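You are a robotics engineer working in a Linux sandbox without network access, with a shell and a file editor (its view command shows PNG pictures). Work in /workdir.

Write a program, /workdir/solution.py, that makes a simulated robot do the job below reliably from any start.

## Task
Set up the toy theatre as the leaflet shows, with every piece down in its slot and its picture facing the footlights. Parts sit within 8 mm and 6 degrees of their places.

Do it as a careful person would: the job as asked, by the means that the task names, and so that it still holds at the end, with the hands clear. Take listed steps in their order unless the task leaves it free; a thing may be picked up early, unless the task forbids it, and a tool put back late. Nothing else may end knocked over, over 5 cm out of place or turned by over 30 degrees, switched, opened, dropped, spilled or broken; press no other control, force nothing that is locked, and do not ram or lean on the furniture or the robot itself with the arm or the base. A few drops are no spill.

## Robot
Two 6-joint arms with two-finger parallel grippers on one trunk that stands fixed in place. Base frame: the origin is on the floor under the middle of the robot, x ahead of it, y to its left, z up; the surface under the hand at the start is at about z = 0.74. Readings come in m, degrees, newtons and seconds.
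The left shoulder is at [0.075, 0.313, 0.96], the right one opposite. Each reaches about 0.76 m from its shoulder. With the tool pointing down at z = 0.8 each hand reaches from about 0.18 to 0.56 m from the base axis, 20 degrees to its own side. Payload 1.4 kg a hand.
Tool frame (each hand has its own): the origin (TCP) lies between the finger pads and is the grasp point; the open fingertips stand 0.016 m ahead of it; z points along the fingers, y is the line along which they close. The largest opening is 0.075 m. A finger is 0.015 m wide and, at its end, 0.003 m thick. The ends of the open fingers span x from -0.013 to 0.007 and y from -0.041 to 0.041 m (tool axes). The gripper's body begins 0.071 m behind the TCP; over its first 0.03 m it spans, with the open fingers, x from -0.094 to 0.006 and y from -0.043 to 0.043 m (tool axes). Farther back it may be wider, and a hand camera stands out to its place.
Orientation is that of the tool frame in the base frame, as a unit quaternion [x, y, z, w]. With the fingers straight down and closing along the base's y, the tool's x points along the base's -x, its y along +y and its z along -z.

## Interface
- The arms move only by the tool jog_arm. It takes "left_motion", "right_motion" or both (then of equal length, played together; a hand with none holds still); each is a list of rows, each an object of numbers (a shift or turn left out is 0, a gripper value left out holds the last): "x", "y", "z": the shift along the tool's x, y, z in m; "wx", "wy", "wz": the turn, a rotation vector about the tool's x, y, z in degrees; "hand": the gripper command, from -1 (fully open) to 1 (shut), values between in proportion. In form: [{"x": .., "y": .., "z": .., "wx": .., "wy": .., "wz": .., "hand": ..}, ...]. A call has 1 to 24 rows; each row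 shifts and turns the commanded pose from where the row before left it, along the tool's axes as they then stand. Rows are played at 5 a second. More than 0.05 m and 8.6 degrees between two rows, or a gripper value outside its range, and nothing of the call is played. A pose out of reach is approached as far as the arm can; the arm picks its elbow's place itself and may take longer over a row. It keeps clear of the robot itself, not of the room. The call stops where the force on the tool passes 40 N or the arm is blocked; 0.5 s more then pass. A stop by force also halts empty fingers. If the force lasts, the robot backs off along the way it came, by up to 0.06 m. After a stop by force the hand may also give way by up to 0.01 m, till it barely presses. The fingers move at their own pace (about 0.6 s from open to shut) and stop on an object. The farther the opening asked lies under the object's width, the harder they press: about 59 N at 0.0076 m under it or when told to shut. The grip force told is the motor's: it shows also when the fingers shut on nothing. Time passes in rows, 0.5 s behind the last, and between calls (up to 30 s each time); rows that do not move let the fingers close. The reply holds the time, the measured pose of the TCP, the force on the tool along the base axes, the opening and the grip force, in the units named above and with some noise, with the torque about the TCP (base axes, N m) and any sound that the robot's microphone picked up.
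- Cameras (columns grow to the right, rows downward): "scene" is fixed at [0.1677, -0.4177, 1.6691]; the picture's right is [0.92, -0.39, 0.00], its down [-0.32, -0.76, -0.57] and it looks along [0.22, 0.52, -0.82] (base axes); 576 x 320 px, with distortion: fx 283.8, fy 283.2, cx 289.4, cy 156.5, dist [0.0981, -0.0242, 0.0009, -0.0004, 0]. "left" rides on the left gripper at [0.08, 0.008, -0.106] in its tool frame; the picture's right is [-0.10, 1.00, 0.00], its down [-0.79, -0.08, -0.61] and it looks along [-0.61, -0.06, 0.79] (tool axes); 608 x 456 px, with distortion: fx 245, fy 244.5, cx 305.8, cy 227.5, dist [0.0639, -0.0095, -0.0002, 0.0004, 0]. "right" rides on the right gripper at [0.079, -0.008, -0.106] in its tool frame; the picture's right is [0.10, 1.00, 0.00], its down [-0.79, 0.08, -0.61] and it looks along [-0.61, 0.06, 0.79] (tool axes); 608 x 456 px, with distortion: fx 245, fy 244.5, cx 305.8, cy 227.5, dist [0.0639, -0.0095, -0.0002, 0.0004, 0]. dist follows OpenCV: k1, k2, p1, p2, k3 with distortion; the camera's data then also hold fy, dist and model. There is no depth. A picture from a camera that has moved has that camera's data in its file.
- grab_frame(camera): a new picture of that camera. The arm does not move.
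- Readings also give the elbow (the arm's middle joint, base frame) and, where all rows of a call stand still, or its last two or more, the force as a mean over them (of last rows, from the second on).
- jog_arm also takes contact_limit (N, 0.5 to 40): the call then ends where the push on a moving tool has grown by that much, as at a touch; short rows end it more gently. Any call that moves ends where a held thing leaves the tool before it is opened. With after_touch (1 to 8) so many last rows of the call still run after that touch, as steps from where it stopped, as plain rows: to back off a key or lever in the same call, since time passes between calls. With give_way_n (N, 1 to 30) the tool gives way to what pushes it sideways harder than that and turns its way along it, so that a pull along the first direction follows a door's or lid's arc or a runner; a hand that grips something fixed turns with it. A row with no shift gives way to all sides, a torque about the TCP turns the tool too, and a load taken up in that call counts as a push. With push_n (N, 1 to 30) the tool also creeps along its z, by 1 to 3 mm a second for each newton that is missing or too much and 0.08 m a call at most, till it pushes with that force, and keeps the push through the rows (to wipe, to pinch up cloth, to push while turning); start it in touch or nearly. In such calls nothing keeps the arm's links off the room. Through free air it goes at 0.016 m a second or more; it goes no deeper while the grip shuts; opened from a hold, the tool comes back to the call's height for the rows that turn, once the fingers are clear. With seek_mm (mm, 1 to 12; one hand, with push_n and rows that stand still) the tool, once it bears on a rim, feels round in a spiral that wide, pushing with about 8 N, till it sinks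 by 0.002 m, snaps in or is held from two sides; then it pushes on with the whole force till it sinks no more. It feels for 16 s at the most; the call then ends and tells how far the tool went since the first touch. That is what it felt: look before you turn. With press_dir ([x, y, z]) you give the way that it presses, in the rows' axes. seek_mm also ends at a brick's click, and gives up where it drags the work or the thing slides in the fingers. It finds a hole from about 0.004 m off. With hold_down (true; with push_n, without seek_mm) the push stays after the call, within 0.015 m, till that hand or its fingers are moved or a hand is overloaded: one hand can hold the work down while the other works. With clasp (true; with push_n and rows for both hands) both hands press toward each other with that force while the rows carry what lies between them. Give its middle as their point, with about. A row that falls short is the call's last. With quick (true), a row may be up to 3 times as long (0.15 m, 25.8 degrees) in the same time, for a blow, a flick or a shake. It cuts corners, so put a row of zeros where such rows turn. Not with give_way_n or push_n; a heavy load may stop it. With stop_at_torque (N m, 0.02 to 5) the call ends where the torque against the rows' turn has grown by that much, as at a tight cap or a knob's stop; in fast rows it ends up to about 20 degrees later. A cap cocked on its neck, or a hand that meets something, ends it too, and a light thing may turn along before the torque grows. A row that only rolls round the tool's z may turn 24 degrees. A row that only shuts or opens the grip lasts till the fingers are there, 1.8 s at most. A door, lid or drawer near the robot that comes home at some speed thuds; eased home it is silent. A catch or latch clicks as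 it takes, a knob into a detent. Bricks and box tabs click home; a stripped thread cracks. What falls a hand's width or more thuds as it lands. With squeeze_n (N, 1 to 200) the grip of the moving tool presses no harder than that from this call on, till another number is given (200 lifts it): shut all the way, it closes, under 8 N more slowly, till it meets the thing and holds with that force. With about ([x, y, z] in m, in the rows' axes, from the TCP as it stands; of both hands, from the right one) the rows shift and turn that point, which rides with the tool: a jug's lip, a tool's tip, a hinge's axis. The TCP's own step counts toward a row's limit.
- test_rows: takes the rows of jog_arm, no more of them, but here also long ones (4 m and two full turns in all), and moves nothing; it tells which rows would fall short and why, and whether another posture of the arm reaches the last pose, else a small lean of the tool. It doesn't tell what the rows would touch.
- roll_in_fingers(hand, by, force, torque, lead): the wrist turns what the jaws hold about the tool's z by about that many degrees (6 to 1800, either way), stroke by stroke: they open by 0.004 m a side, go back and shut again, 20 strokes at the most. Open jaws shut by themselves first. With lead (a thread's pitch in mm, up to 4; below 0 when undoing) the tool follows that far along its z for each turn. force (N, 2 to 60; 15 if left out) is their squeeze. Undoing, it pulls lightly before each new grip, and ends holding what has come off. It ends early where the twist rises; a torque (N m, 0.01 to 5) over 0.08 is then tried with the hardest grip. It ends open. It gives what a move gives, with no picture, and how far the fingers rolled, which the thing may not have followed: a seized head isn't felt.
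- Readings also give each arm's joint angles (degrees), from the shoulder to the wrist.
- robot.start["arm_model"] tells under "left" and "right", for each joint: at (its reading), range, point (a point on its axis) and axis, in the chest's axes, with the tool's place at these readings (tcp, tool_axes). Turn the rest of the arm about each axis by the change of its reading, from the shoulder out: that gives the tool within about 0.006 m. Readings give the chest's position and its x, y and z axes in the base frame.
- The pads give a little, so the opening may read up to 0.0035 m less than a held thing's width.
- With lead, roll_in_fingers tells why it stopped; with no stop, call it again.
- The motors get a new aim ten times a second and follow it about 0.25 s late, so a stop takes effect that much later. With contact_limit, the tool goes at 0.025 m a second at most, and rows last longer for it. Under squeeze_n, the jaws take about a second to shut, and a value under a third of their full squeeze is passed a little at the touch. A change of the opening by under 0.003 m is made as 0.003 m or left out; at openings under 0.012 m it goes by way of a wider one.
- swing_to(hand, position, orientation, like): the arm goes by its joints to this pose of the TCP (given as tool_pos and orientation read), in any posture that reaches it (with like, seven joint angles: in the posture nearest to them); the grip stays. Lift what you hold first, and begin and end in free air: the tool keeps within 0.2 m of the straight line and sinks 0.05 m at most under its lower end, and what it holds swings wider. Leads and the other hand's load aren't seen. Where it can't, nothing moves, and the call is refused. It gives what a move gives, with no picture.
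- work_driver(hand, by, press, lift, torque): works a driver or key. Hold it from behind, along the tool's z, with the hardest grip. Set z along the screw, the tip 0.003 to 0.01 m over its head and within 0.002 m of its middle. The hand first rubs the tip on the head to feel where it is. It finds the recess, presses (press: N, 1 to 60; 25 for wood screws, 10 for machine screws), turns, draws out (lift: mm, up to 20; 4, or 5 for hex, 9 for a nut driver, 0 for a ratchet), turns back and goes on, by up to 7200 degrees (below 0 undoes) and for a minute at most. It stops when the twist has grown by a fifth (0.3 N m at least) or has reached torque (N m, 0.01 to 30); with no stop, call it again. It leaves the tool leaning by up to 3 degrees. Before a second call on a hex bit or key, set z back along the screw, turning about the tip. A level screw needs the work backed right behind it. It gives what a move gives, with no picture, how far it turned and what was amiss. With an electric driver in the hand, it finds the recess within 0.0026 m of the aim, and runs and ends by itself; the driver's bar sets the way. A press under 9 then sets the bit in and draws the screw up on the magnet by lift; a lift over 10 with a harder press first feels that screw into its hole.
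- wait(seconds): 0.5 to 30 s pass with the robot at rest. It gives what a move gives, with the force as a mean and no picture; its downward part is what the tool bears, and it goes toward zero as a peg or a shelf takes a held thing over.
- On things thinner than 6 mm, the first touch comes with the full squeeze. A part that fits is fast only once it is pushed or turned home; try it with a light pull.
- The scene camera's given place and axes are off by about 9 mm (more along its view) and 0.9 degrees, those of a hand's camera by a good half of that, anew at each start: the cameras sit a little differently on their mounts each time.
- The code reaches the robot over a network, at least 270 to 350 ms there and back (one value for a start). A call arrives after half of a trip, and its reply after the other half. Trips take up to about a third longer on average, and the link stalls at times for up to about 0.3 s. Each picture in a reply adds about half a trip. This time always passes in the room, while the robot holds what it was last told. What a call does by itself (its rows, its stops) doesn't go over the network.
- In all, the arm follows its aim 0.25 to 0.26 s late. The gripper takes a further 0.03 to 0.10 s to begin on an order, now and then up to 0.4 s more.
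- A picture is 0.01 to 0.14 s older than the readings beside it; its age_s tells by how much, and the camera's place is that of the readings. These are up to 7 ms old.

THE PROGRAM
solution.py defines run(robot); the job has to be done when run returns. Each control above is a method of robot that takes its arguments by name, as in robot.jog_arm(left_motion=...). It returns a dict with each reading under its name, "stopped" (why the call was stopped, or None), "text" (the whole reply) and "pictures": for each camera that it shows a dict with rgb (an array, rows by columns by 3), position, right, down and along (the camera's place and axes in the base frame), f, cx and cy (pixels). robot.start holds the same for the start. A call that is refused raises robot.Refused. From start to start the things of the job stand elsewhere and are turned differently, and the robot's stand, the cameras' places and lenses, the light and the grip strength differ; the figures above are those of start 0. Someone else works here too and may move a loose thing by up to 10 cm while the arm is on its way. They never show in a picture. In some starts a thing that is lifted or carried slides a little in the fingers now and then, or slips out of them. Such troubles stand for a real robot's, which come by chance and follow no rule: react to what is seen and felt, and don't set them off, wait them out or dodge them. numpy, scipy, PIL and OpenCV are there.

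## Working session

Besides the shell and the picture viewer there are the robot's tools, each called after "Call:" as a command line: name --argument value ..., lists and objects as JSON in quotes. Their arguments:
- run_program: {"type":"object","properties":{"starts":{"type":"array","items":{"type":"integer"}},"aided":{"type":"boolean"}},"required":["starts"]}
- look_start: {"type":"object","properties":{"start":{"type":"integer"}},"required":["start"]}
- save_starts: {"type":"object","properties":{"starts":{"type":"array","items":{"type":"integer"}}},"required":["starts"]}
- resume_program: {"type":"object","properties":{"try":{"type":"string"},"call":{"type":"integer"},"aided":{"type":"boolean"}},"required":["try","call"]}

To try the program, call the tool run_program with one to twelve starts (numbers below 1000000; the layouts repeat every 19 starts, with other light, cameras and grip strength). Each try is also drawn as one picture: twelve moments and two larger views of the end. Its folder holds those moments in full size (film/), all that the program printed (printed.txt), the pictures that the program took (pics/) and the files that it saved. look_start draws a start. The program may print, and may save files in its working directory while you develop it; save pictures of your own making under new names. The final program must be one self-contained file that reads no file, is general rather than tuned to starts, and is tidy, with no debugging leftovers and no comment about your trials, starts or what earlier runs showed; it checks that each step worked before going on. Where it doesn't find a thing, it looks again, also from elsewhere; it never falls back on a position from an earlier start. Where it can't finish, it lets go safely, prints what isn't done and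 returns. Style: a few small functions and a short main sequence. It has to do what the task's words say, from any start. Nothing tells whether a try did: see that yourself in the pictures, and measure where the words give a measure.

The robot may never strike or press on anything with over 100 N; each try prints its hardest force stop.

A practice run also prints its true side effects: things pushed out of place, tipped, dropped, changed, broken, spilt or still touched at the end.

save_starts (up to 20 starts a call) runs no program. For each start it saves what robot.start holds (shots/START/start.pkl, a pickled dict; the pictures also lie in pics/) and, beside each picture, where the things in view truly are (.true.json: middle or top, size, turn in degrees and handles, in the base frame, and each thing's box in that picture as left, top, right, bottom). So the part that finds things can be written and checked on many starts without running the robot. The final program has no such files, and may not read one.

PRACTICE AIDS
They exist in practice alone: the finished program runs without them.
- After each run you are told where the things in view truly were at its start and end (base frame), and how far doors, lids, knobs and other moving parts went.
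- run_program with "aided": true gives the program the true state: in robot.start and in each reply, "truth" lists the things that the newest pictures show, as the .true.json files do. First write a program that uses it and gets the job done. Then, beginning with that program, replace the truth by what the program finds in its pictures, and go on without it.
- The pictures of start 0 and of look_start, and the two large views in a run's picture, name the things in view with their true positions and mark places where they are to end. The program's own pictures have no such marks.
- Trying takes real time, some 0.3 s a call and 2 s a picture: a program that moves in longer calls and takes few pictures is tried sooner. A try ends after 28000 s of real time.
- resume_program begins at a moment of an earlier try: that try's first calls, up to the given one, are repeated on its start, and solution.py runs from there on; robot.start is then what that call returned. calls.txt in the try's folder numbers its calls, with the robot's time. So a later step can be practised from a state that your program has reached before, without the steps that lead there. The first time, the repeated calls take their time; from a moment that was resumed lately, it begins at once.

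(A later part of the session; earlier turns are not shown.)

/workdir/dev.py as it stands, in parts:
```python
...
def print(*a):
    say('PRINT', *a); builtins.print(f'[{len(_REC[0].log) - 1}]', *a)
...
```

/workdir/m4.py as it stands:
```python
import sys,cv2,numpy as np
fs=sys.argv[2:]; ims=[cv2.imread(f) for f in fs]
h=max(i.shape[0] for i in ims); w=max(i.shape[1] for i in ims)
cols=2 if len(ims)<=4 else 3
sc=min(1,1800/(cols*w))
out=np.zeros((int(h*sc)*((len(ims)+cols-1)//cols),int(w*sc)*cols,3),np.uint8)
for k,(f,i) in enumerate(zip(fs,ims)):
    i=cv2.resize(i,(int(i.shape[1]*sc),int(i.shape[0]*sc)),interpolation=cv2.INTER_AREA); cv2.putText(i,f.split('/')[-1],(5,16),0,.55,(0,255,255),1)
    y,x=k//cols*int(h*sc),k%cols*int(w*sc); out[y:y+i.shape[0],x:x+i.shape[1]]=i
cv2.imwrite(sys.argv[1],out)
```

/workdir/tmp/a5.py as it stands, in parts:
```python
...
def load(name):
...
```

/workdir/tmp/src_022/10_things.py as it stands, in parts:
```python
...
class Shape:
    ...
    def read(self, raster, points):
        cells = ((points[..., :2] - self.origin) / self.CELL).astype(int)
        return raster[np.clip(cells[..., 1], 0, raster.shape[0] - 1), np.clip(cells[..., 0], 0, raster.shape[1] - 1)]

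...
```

```bash
cd /workdir && for s in 30 11 32 13 9; do echo == $s; grep -n "DROP\|PRINT\|FIND" runs/021_start$s/dev.txt | cut -c1-110 | head -30; done
```

```text
== 30
22:[23 57s] DROP teal wave [ 424.22 -473.44  886.3 ]
23:[25 59s] PRINT teal wave: dropped on purpose
24:[26 60s] FIND_CUTOUT  teal wave
43:[45 126s] PRINT teal wave: the teal wave was not found
44:[45 126s] FIND_CUTOUT  teal wave
63:[67 207s] PRINT teal wave: the teal wave was not found
64:[67 207s] FIND_CUTOUT  teal wave
83:[83 274s] PRINT teal wave: the teal wave was not found
84:[83 274s] FIND_CUTOUT  teal wave
103:[105 360s] PRINT teal wave: the teal wave was not found
104:[105 360s] FIND_CUTOUT  teal wave
123:[125 435s] PRINT teal wave: the teal wave was not found
124:[125 435s] FIND_CUTOUT  teal wave
143:[149 536s] PRINT teal wave: the teal wave was not found
144:[149 536s] FIND_CUTOUT  teal wave
163:[169 616s] PRINT teal wave: the teal wave was not found
164:[169 616s] PRINT teal wave GIVEN UP
179:[183 663s] DROP ship [ 386.53 -244.96 1020.36]
181:[185 666s] PRINT ship: dropped on purpose
182:[186 667s] FIND_CUTOUT  ship
201:[208 750s] PRINT ship: the ship was not found
202:[208 750s] FIND_CUTOUT  ship
221:[230 841s] PRINT ship: the ship was not found
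222:[230 841s] FIND_CUTOUT  ship
241:[251 927s] PRINT ship: the ship was not found
242:[251 927s] FIND_CUTOUT  ship
261:[269 997s] PRINT ship: the ship was not found
262:[269 997s] FIND_CUTOUT  ship
281:[286 1058s] PRINT ship: the ship was not found
282:[286 1058s] FIND_CUTOUT  ship
== 11
22:[23 61s] DROP blue wave [419.46  89.86 868.38]
23:[25 64s] PRINT blue wave: dropped on purpose
24:[26 65s] FIND_CUTOUT  blue wave
69:[71 185s] PRINT blue wave seated
82:[83 220s] DROP castle [ 398.69  271.82 1041.79]
84:[85 223s] PRINT castle: dropped on purpose
85:[86 224s] FIND_CUTOUT  castle
104:[104 286s] PRINT castle: the castle was not found
105:[104 286s] FIND_CUTOUT  castle
124:[122 355s] PRINT castle: the castle was not found
125:[122 355s] FIND_CUTOUT  castle
144:[141 428s] PRINT castle: the castle was not found
145:[141 428s] FIND_CUTOUT  castle
164:[160 497s] PRINT castle: the castle was not found
165:[160 497s] FIND_CUTOUT  castle
184:[182 586s] PRINT castle: the castle was not found
185:[182 586s] FIND_CUTOUT  castle
204:[200 660s] PRINT castle: the castle was not found
205:[200 660s] FIND_CUTOUT  castle
224:[220 734s] PRINT castle: the castle was not found
225:[220 734s] PRINT castle GIVEN UP
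237:[235 784s] PRINT tree: the fingers missed the tree
248:[248 821s] PRINT tree: the left holder is not seen where it was
262:[260 856s] DROP tree [515.36  23.56 937.3 ]
263:[262 858s] PRINT tree: dropped on purpose
267:[268 871s] PRINT tree: the tree is not seen in the hand
274:[281 927s] PRINT tree: the tree is not seen in the hand
280:[292 962s] PRINT tree: the tree is not seen in the hand
287:[302 997s] PRINT tree: the tree is not seen in the hand
293:[311 1028s] PRINT tree: the right arm was stopped: stopped in row 1 (left hand): the held thing left the t
== 32
22:[23 56s] DROP cliff [ 393.42 -183.37  949.1 ]
23:[25 59s] PRINT cliff: dropped on purpose
24:[26 60s] FIND_CUTOUT  cliff
43:[44 111s] PRINT cliff: the cliff was not found
44:[44 111s] FIND_CUTOUT  cliff
63:[59 164s] PRINT cliff: the cliff was not found
64:[59 164s] FIND_CUTOUT  cliff
83:[76 220s] PRINT cliff: the cliff was not found
84:[76 220s] FIND_CUTOUT  cliff
103:[94 278s] PRINT cliff: the cliff was not found
104:[94 278s] FIND_CUTOUT  cliff
123:[114 349s] PRINT cliff: the cliff was not found
124:[114 349s] FIND_CUTOUT  cliff
143:[133 412s] PRINT cliff: the cliff was not found
144:[133 412s] FIND_CUTOUT  cliff
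163:[151 466s] PRINT cliff: the cliff was not found
164:[151 466s] PRINT cliff GIVEN UP
178:[163 515s] DROP sky [442.67 117.2  920.97]
179:[165 518s] PRINT sky: dropped on purpose
180:[166 519s] FIND_CUTOUT  sky
193:[171 532s] PRINT sky: the sky cannot be reached
198:[171 532s] PRINT sky: the sky cannot be reached
203:[171 532s] PRINT sky: the sky cannot be reached
208:[171 532s] PRINT sky: the sky cannot be reached
213:[171 532s] PRINT sky: the sky cannot be reached
218:[171 532s] PRINT sky: the sky cannot be reached
223:[171 532s] PRINT sky: the sky cannot be reached
224:[171 532s] PRINT sky GIVEN UP
238:[183 574s] DROP arch [ 469.64 -317.86  942.61]
239:[185 577s] PRINT arch: dropped on purpose
== 13
10:[14 37s] FIND_LAMP  first footlight
17:[16 41s] FIND_LAMP  second footlight
43:[28 79s] DROP first footlight [ 290.98 -136.31  859.8 ]
44:[30 81s] PRINT first footlight: dropped on purpose
45:[31 82s] FIND_LAMP  first footlight
156:[115 333s] PRINT first footlight seated
170:[126 364s] DROP second footlight [388.13  51.94 935.71]
172:[128 367s] PRINT second footlight: dropped on purpose
173:[129 368s] FIND_LAMP  second footlight
254:[203 567s] PRINT second footlight seated
267:[214 598s] DROP ship [ 393.56 -115.52  875.04]
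268:[216 601s] PRINT ship: dropped on purpose
269:[217 602s] FIND_CUTOUT  ship
328:[272 774s] PRINT ship seated
330:[276 792s] PRINT Not done: first footlight
== 9
22:[23 60s] DROP tree [480.23 190.09 907.74]
23:[25 63s] PRINT tree: dropped on purpose
24:[26 64s] FIND_CUTOUT  tree
42:[43 119s] PRINT tree: the tree was not found
43:[43 119s] FIND_CUTOUT  tree
122:[109 326s] PRINT tree seated
135:[121 357s] DROP teal wave [ 442.57 -288.92  914.86]
137:[123 360s] PRINT teal wave: dropped on purpose
138:[124 361s] FIND_CUTOUT  teal wave
157:[146 445s] PRINT teal wave: the teal wave was not found
158:[146 445s] FIND_CUTOUT  teal wave
177:[169 543s] PRINT teal wave: the teal wave was not found
178:[169 543s] FIND_CUTOUT  teal wave
197:[191 636s] PRINT teal wave: the teal wave was not found
198:[191 636s] FIND_CUTOUT  teal wave
217:[213 731s] PRINT teal wave: the teal wave was not found
218:[213 731s] FIND_CUTOUT  teal wave
237:[229 793s] PRINT teal wave: the teal wave was not found
238:[229 793s] FIND_CUTOUT  teal wave
257:[253 894s] PRINT teal wave: the teal wave was not found
258:[253 894s] FIND_CUTOUT  teal wave
277:[273 974s] PRINT teal wave: the teal wave was not found
278:[273 974s] PRINT teal wave GIVEN UP
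292:[284 1013s] DROP arch [ 546.63 -273.7   929.61]
293:[286 1016s] PRINT arch: dropped on purpose
309:[303 1054s] PRINT arch seated
311:[307 1070s] PRINT Not done: tree
```

```bash
cd /workdir && sed -n 24,44p runs/021_start32/dev.txt | cut -c1-150; ls runs/021_start32/v0[2-4]*; R=runs/021_start32; python3 m4.py tmp/m.jpg $(ls $R/v0[2-4]* | sed -n '3,8p')
```

```text
[26 60s] FIND_CUTOUT  cliff
[30 67s] look scene right h:0.82 stage:0.90 left ho:0.90 leaflet:0.83 
[30 67s]   likely_pose  cliff  -> [416. 577. 747.] cpu 0.9
[32 73s] look left  
[32 73s]   likely_pose  cliff  -> [503. 589. 742.] cpu 1.4
[34 78s] look left  
[34 78s]   likely_pose  cliff  -> [503. 589. 742.] cpu 2.0
[36 84s] look left  
[36 84s]   likely_pose  cliff  -> [486. 477. 743.] cpu 2.4
[38 89s] look left left ho:0.96 leaflet:0.98 
[38 89s]   likely_pose  cliff  -> [500. 480. 742.] cpu 3.0
[39 89s] look left left ho:0.97 leaflet:0.98 
[39 89s]   likely_pose  cliff  -> [497. 479. 742.] cpu 3.2
[40 89s] look left left ho:0.99 leaflet:0.97 
[40 89s]   likely_pose  cliff  -> [495. 579. 742.] cpu 3.8
[42 104s] look left  
[42 104s]   likely_pose  cliff  -> [511. 475. 742.] cpu 4.4
[44 111s] look left left ho:1.00 
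[44 111s]   likely_pose  cliff  -> [501. 585. 742.] cpu 4.9
[44 111s] PRINT cliff: the cliff was not found
[44 111s] FIND_CUTOUT  cliff
runs/021_start32/v030_scene.jpg
runs/021_start32/v032_left.jpg
runs/021_start32/v034_left.jpg
runs/021_start32/v036_left.jpg
runs/021_start32/v038_left.jpg
runs/021_start32/v039_left.jpg
runs/021_start32/v040_left.jpg
runs/021_start32/v042_left.jpg
runs/021_start32/v044_left.jpg
runs/021_start32/v047_scene.jpg
runs/021_start32/v049_left.jpg
```

View /workdir/tmp/m.jpg

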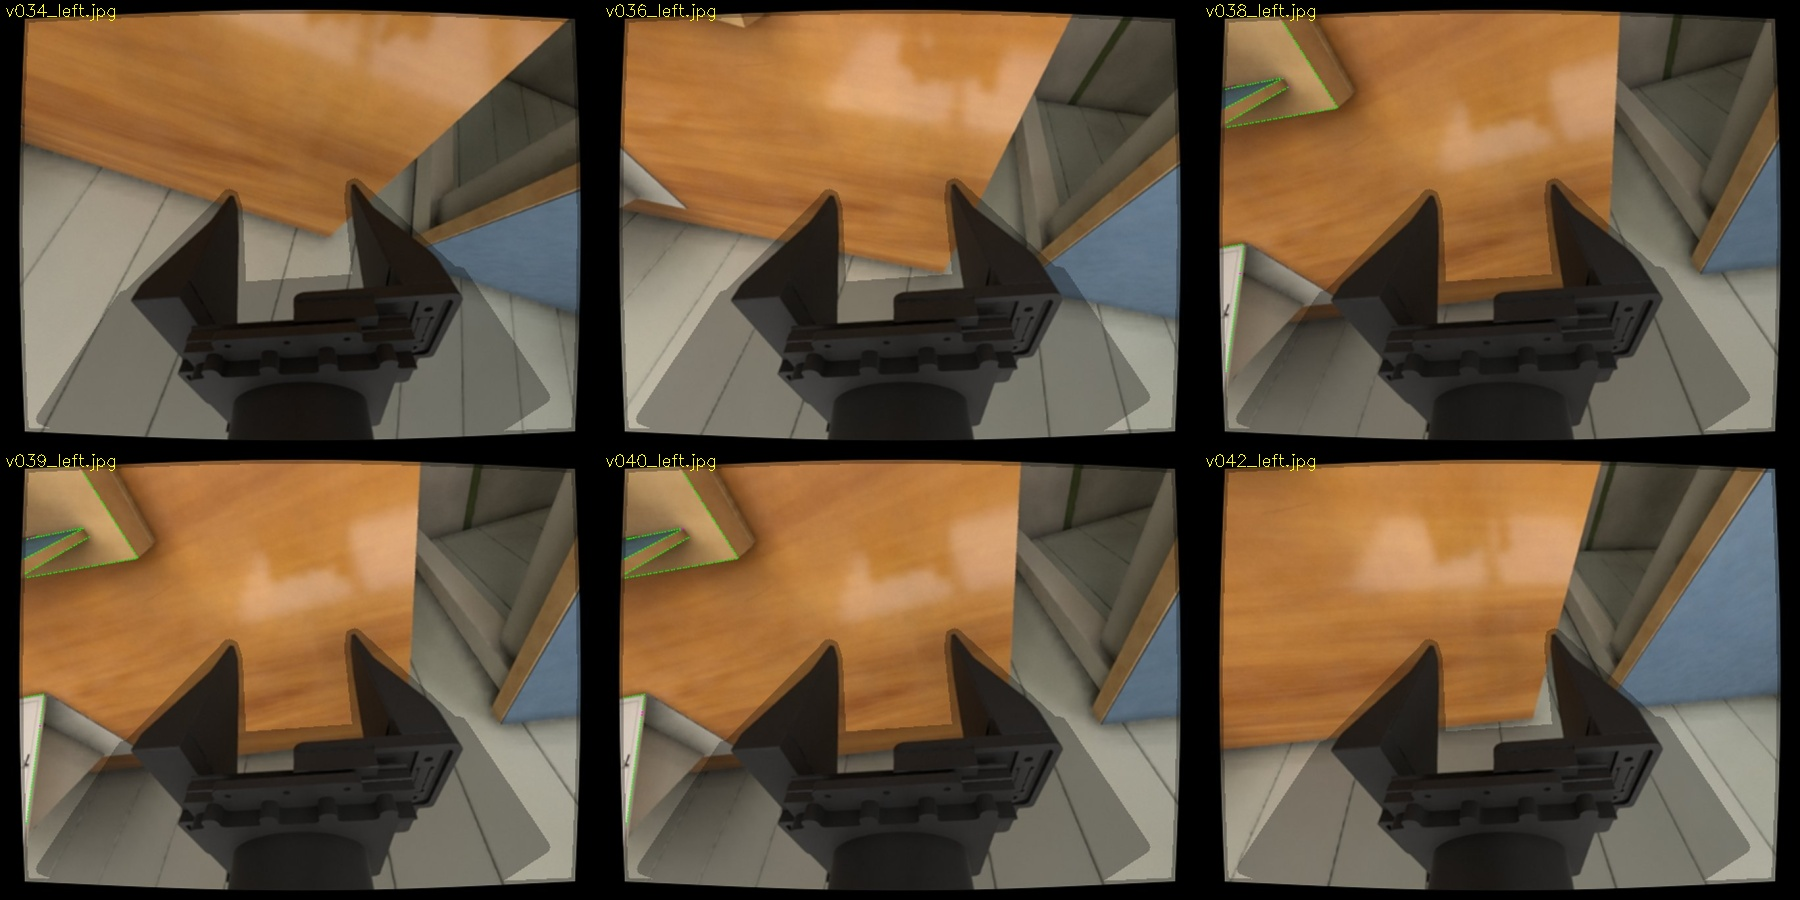

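```bash
cd /workdir && for x in 30:27 30:187 11:87 32:27 9:139 9:27; do s=${x%:*}; n=${x#*:}; ls runs/021_start$s/v*scene.jpg | awk -F'/v' -v n=$n '{ if (substr($2,1,3)+0>=n) {print; exit} }'; done > tmp/fs.txt; cat tmp/fs.txt; python3 - <<'E'
import cv2,numpy as np
fs=open('/workdir/tmp/fs.txt').read().split()
ims=[]
for f in fs:
    i=cv2.imread('/workdir/'+f); i=i[20:460,130:730]; cv2.putText(i,f[9:],(5,16),0,.55,(0,255,255),1); ims.append(i)
cv2.imwrite('/workdir/tmp/m.jpg',np.vstack([np.hstack(ims[:3]),np.hstack(ims[3:])]))
E
```

```text
runs/021_start30/v029_scene.jpg
runs/021_start30/v189_scene.jpg
runs/021_start11/v089_scene.jpg
runs/021_start32/v030_scene.jpg
runs/021_start9/v149_scene.jpg
runs/021_start9/v029_scene.jpg
```

View /workdir/tmp/m.jpg

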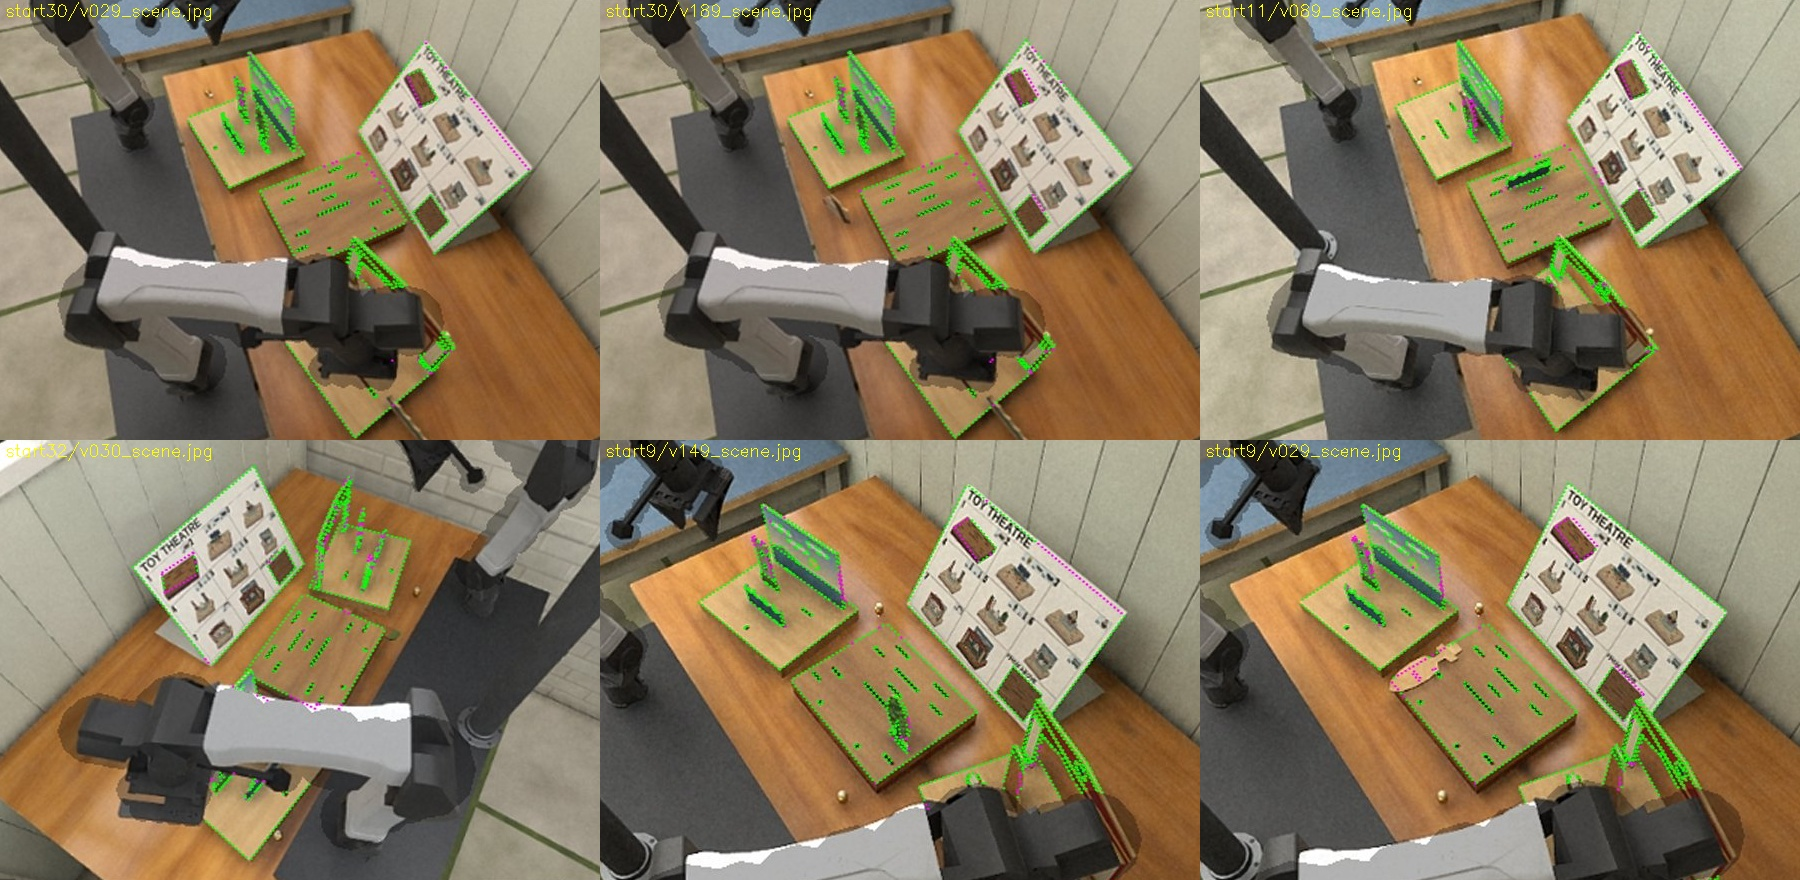

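```bash
cd /workdir && ls shots/3 shots/3/pics; python3 -c "
import json
d=json.load(open('shots/3/pics/000_scene.true.json')); print(type(d)); x=d if isinstance(d,list) else d.get('things',d); print(json.dumps(x[:3])[:900])"; cat truthlib.py | head -40; grep -l "lost\|left the tool\|held thing" runs/0[12]*/dev.txt | head -20
```

```text
shots/3:
pics
start.pkl

shots/3/pics:
000_left.json
000_left.png
000_left.true.json
000_right.json
000_right.png
000_right.true.json
000_scene.json
000_scene.png
000_scene.true.json
<class 'dict'>
[{"name": "theatre stage", "centre": [0.496, 0.095, 0.764], "size": [0.28, 0.235, 0.048], "yaw": -4.0, "tilt": 0, "foot_top_z": [0.74, 0.788], "box": [238, 147, 324, 220]}, {"name": "blue wave cutout", "centre": [0.528, 0.389, 0.786], "size": [0.116, 0.005, 0.072], "yaw": -88.0, "tilt": 0, "foot_top_z": [0.75, 0.822], "box": [228, 215, 246, 245]}, {"name": "ship cutout", "centre": [0.397, -0.136, 0.81], "size": [0.09, 0.005, 0.12], "yaw": -85.0, "tilt": 0, "foot_top_z": [0.75, 0.87]}]
"""A workshop filled from the truth of a saved start (planning tests)."""
import pickle, json, numpy as np
from types import SimpleNamespace
def things_of(s):
    T={}
    for c in ('scene','left','right'):
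        for x in json.load(open(f'/workdir/shots/{s}/pics/000_{c}.true.json'))['things']: T[x['name'],tuple(x['centre'])]=x
    return list(T.values())
def fill(g,shop,s,lamp_turn=0):
    T=things_of(s)
    for x in T:
        name={'theatre stage':'stage','scenery holder':'left holder' if x['centre'][1]>0 else 'right holder'}.get(x['name'])
        if name: shop.found(g.put_loose(shop.scene,name,g.board_pose(name,*x['centre'][:2],x['yaw']*g.DEG)))
    lamps(g,shop,s,lamp_turn)
def lamps(g,shop,s,lamp_turn=0):
    T=things_of(s)
    L=[x for x in T if 'foot' in x['name']]
    if len(L)<2: L.append(dict(centre=[.485,.381,.76]))
    for n,x in zip(g.LAMPS,L):
        c=x['centre']
        g.put_loose(shop.scene,n,g.rigid((c[0],c[1],g.TABLE_Z+g.LAMP.PEG),(np.pi/2,0,0)) if c[2]>.757 else g.rigid(c,(0,0,(x['yaw']+lamp_turn)*g.DEG))@g.rigid((0,-.006,0)))
def shop_for(g,s,**k):
    start=pickle.load(open(f'/workdir/shots/{s}/start.pkl','rb'))
    shop=g.Workshop(SimpleNamespace(start=start))
    for c in ('scene','left','right'): shop.look(c,start['pictures'][c])
    leaflet=shop.things['leaflet'].pose() if 'leaflet' in shop.things else None
    shop=g.Workshop(SimpleNamespace(start=start)); fill(g,shop,s,**k)
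    if leaflet is not None: shop.found(g.put_loose(shop.scene,'leaflet',leaflet))
    return shop

def disturb(g,shop,seed,names=None):
    """Someone moves a board (seed 1xx, 2xx, 3xx) or a lamp (4xx...) by up to 10 cm."""
    r=np.random.default_rng(seed); names=names or (['left holder','right holder','stage']+list(g.LAMPS))[seed//100-1:seed//100]
    t=shop.things[r.choice(names)]; old=t.local
    for _ in range(300):
        a=r.uniform(0,2*np.pi); d=r.uniform(.05,.1); turn=r.uniform(-20,20)
        t.local=g.rigid(old[:3,3]+d*np.array([np.cos(a),np.sin(a),0]),(0,0,turn*g.DEG))@g.rigid(-old[:3,3])@old
        moving=shop.scene.with_riders(t)
        P=g.carried(t.pose(),t.shape.balls()[0] if t.shape is g.LAMP else t.shape.edges(None)[0][::5])
        if g.gap_around(shop,P,moving)>(.012 if t.shape is g.LAMP else .004) and shop.table.beyond(P).max()<-.01 and all(t.shape.distance(g.carried(g.inverse(t.pose()),o.pose()[:3,3]))>.012 for o in shop.things.values() if o not in moving):
runs/013_start23/dev.txt
runs/017_start7/dev.txt
runs/021_start11/dev.txt
```

```bash
cd /workdir && for f in $(ls -d runs/01[2-9]* runs/020* runs/022*); do n=$(grep -c "held thing left" $f/dev.txt 2>/dev/null); m=$(grep -c "FIND_CUTOUT" $f/dev.txt 2>/dev/null); k=$(grep -c "shifted in the fingers" $f/dev.txt 2>/dev/null); echo -n "${f#runs/}:$n/$m/$k  "; done; echo; grep -h "held thing left" runs/01[2-9]*/dev.txt runs/020*/dev.txt runs/022*/dev.txt | cut -c1-170
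```

```text
012_start0:0/0/0  013_start21:0/0/0  013_start23:2/0/0  014_start20:0/0/0  014_start24:0/0/0  015_start23:0/0/2  015_start24:0/0/1  015_start30:0/0/1  015_start34:0/0/0  016_start24:0/0/0  016_start34:0/0/0  017_start10:0/0/0  017_start12:0/0/1  017_start3:0/0/0  017_start34:0/0/0  017_start7:2/2/1  017_start8:0/0/0  018_start14:0/0/0  018_start16:0/0/0  018_start3:0/0/0  018_start34:0/0/0  018_start8:0/0/0  019_start17:0/0/0  019_start18:0/0/0  019_start3:0/0/0  019_start38:0/0/0  020_start39:0/0/0  020_start40:0/0/0  020_start41:0/0/0  020_start42:0/0/0  020_start43:0/0/0  022_start44:0/0/0  022_start45:0/0/2  022_start46:0/0/0  022_start58:0/0/1  022_start61:0/0/1  
[27 67s] !! stopped in row 9 (right hand): the held thing left the tool; the commanded pose is now the measured one | 
[27 67s] PRINT first footlight: the right arm was stopped: stopped in row 9 (right hand): the held thing left the tool; the commanded pose is now the measured one
[406 1069s] !! stopped in row 12 (left hand): the held thing left the tool; the commanded pose is now the measured one
[406 1069s] PRINT sky: the left arm was stopped: stopped in row 12 (left hand): the held thing left the tool; the commanded pose is now the measured one
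```

```bash
cd /workdir && for x in "30 24 44" "30 182 200" "11 85 104" "9 138 157"; do set -- $x; echo "== $1"; sed -n "$2,$3p" runs/021_start$1/dev.txt | grep likely | sed 's/.*-> //; s/ cpu.*//' | tr '\n' ' '; echo; done; R=runs/021_start; python3 m4.py tmp/m.jpg $(ls ${R}30/v03[1-9]* | sed -n '1p;4p') $(ls ${R}30/v19* ${R}30/v20*| sed -n '1p;5p') $(ls ${R}11/v09* | sed -n '1p;4p') $(ls ${R}9/v12[89]* ${R}9/v13* ${R}9/v14* | sed -n '2p;4p;7p')
```

```text
== 30
[ 186. -298.  742.] [ 198. -265.  742.] [578. 225. 761.] [569. 220. 775.] [586. 274. 759.] [568. 255. 785.] [ 188. -248.  743.] [566. 250. 801.] [668. -83. 792.] 
== 30
[556. 185. 751.] [ 181. -325.  744.] [ 201. -318.  742.] [ 199. -309.  742.] [ 188. -257.  743.] [ 219. -265.  742.] [178. 339. 785.] [182. 276. 775.] [176. 350. 795.] 
== 11
[561. 182. 751.] [614. 302. 742.] [545. 144. 803.] [569. 472. 868.] [542. 448. 854.] [547. 346. 764.] [540. 414. 826.] [538. 345. 774.] [555. 410. 742.] 
== 9
[571. 318. 766.] [586. 336. 742.] [596. 411. 742.] [ 483. -125.  768.] [170. -52. 746.] [161. 422. 742.] [ 181. -222.  745.] [ 206. -152.  781.] [ 188. -110.  770.] ls: cannot access 'runs/021_start9/v12[89]*': No such file or directory
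```

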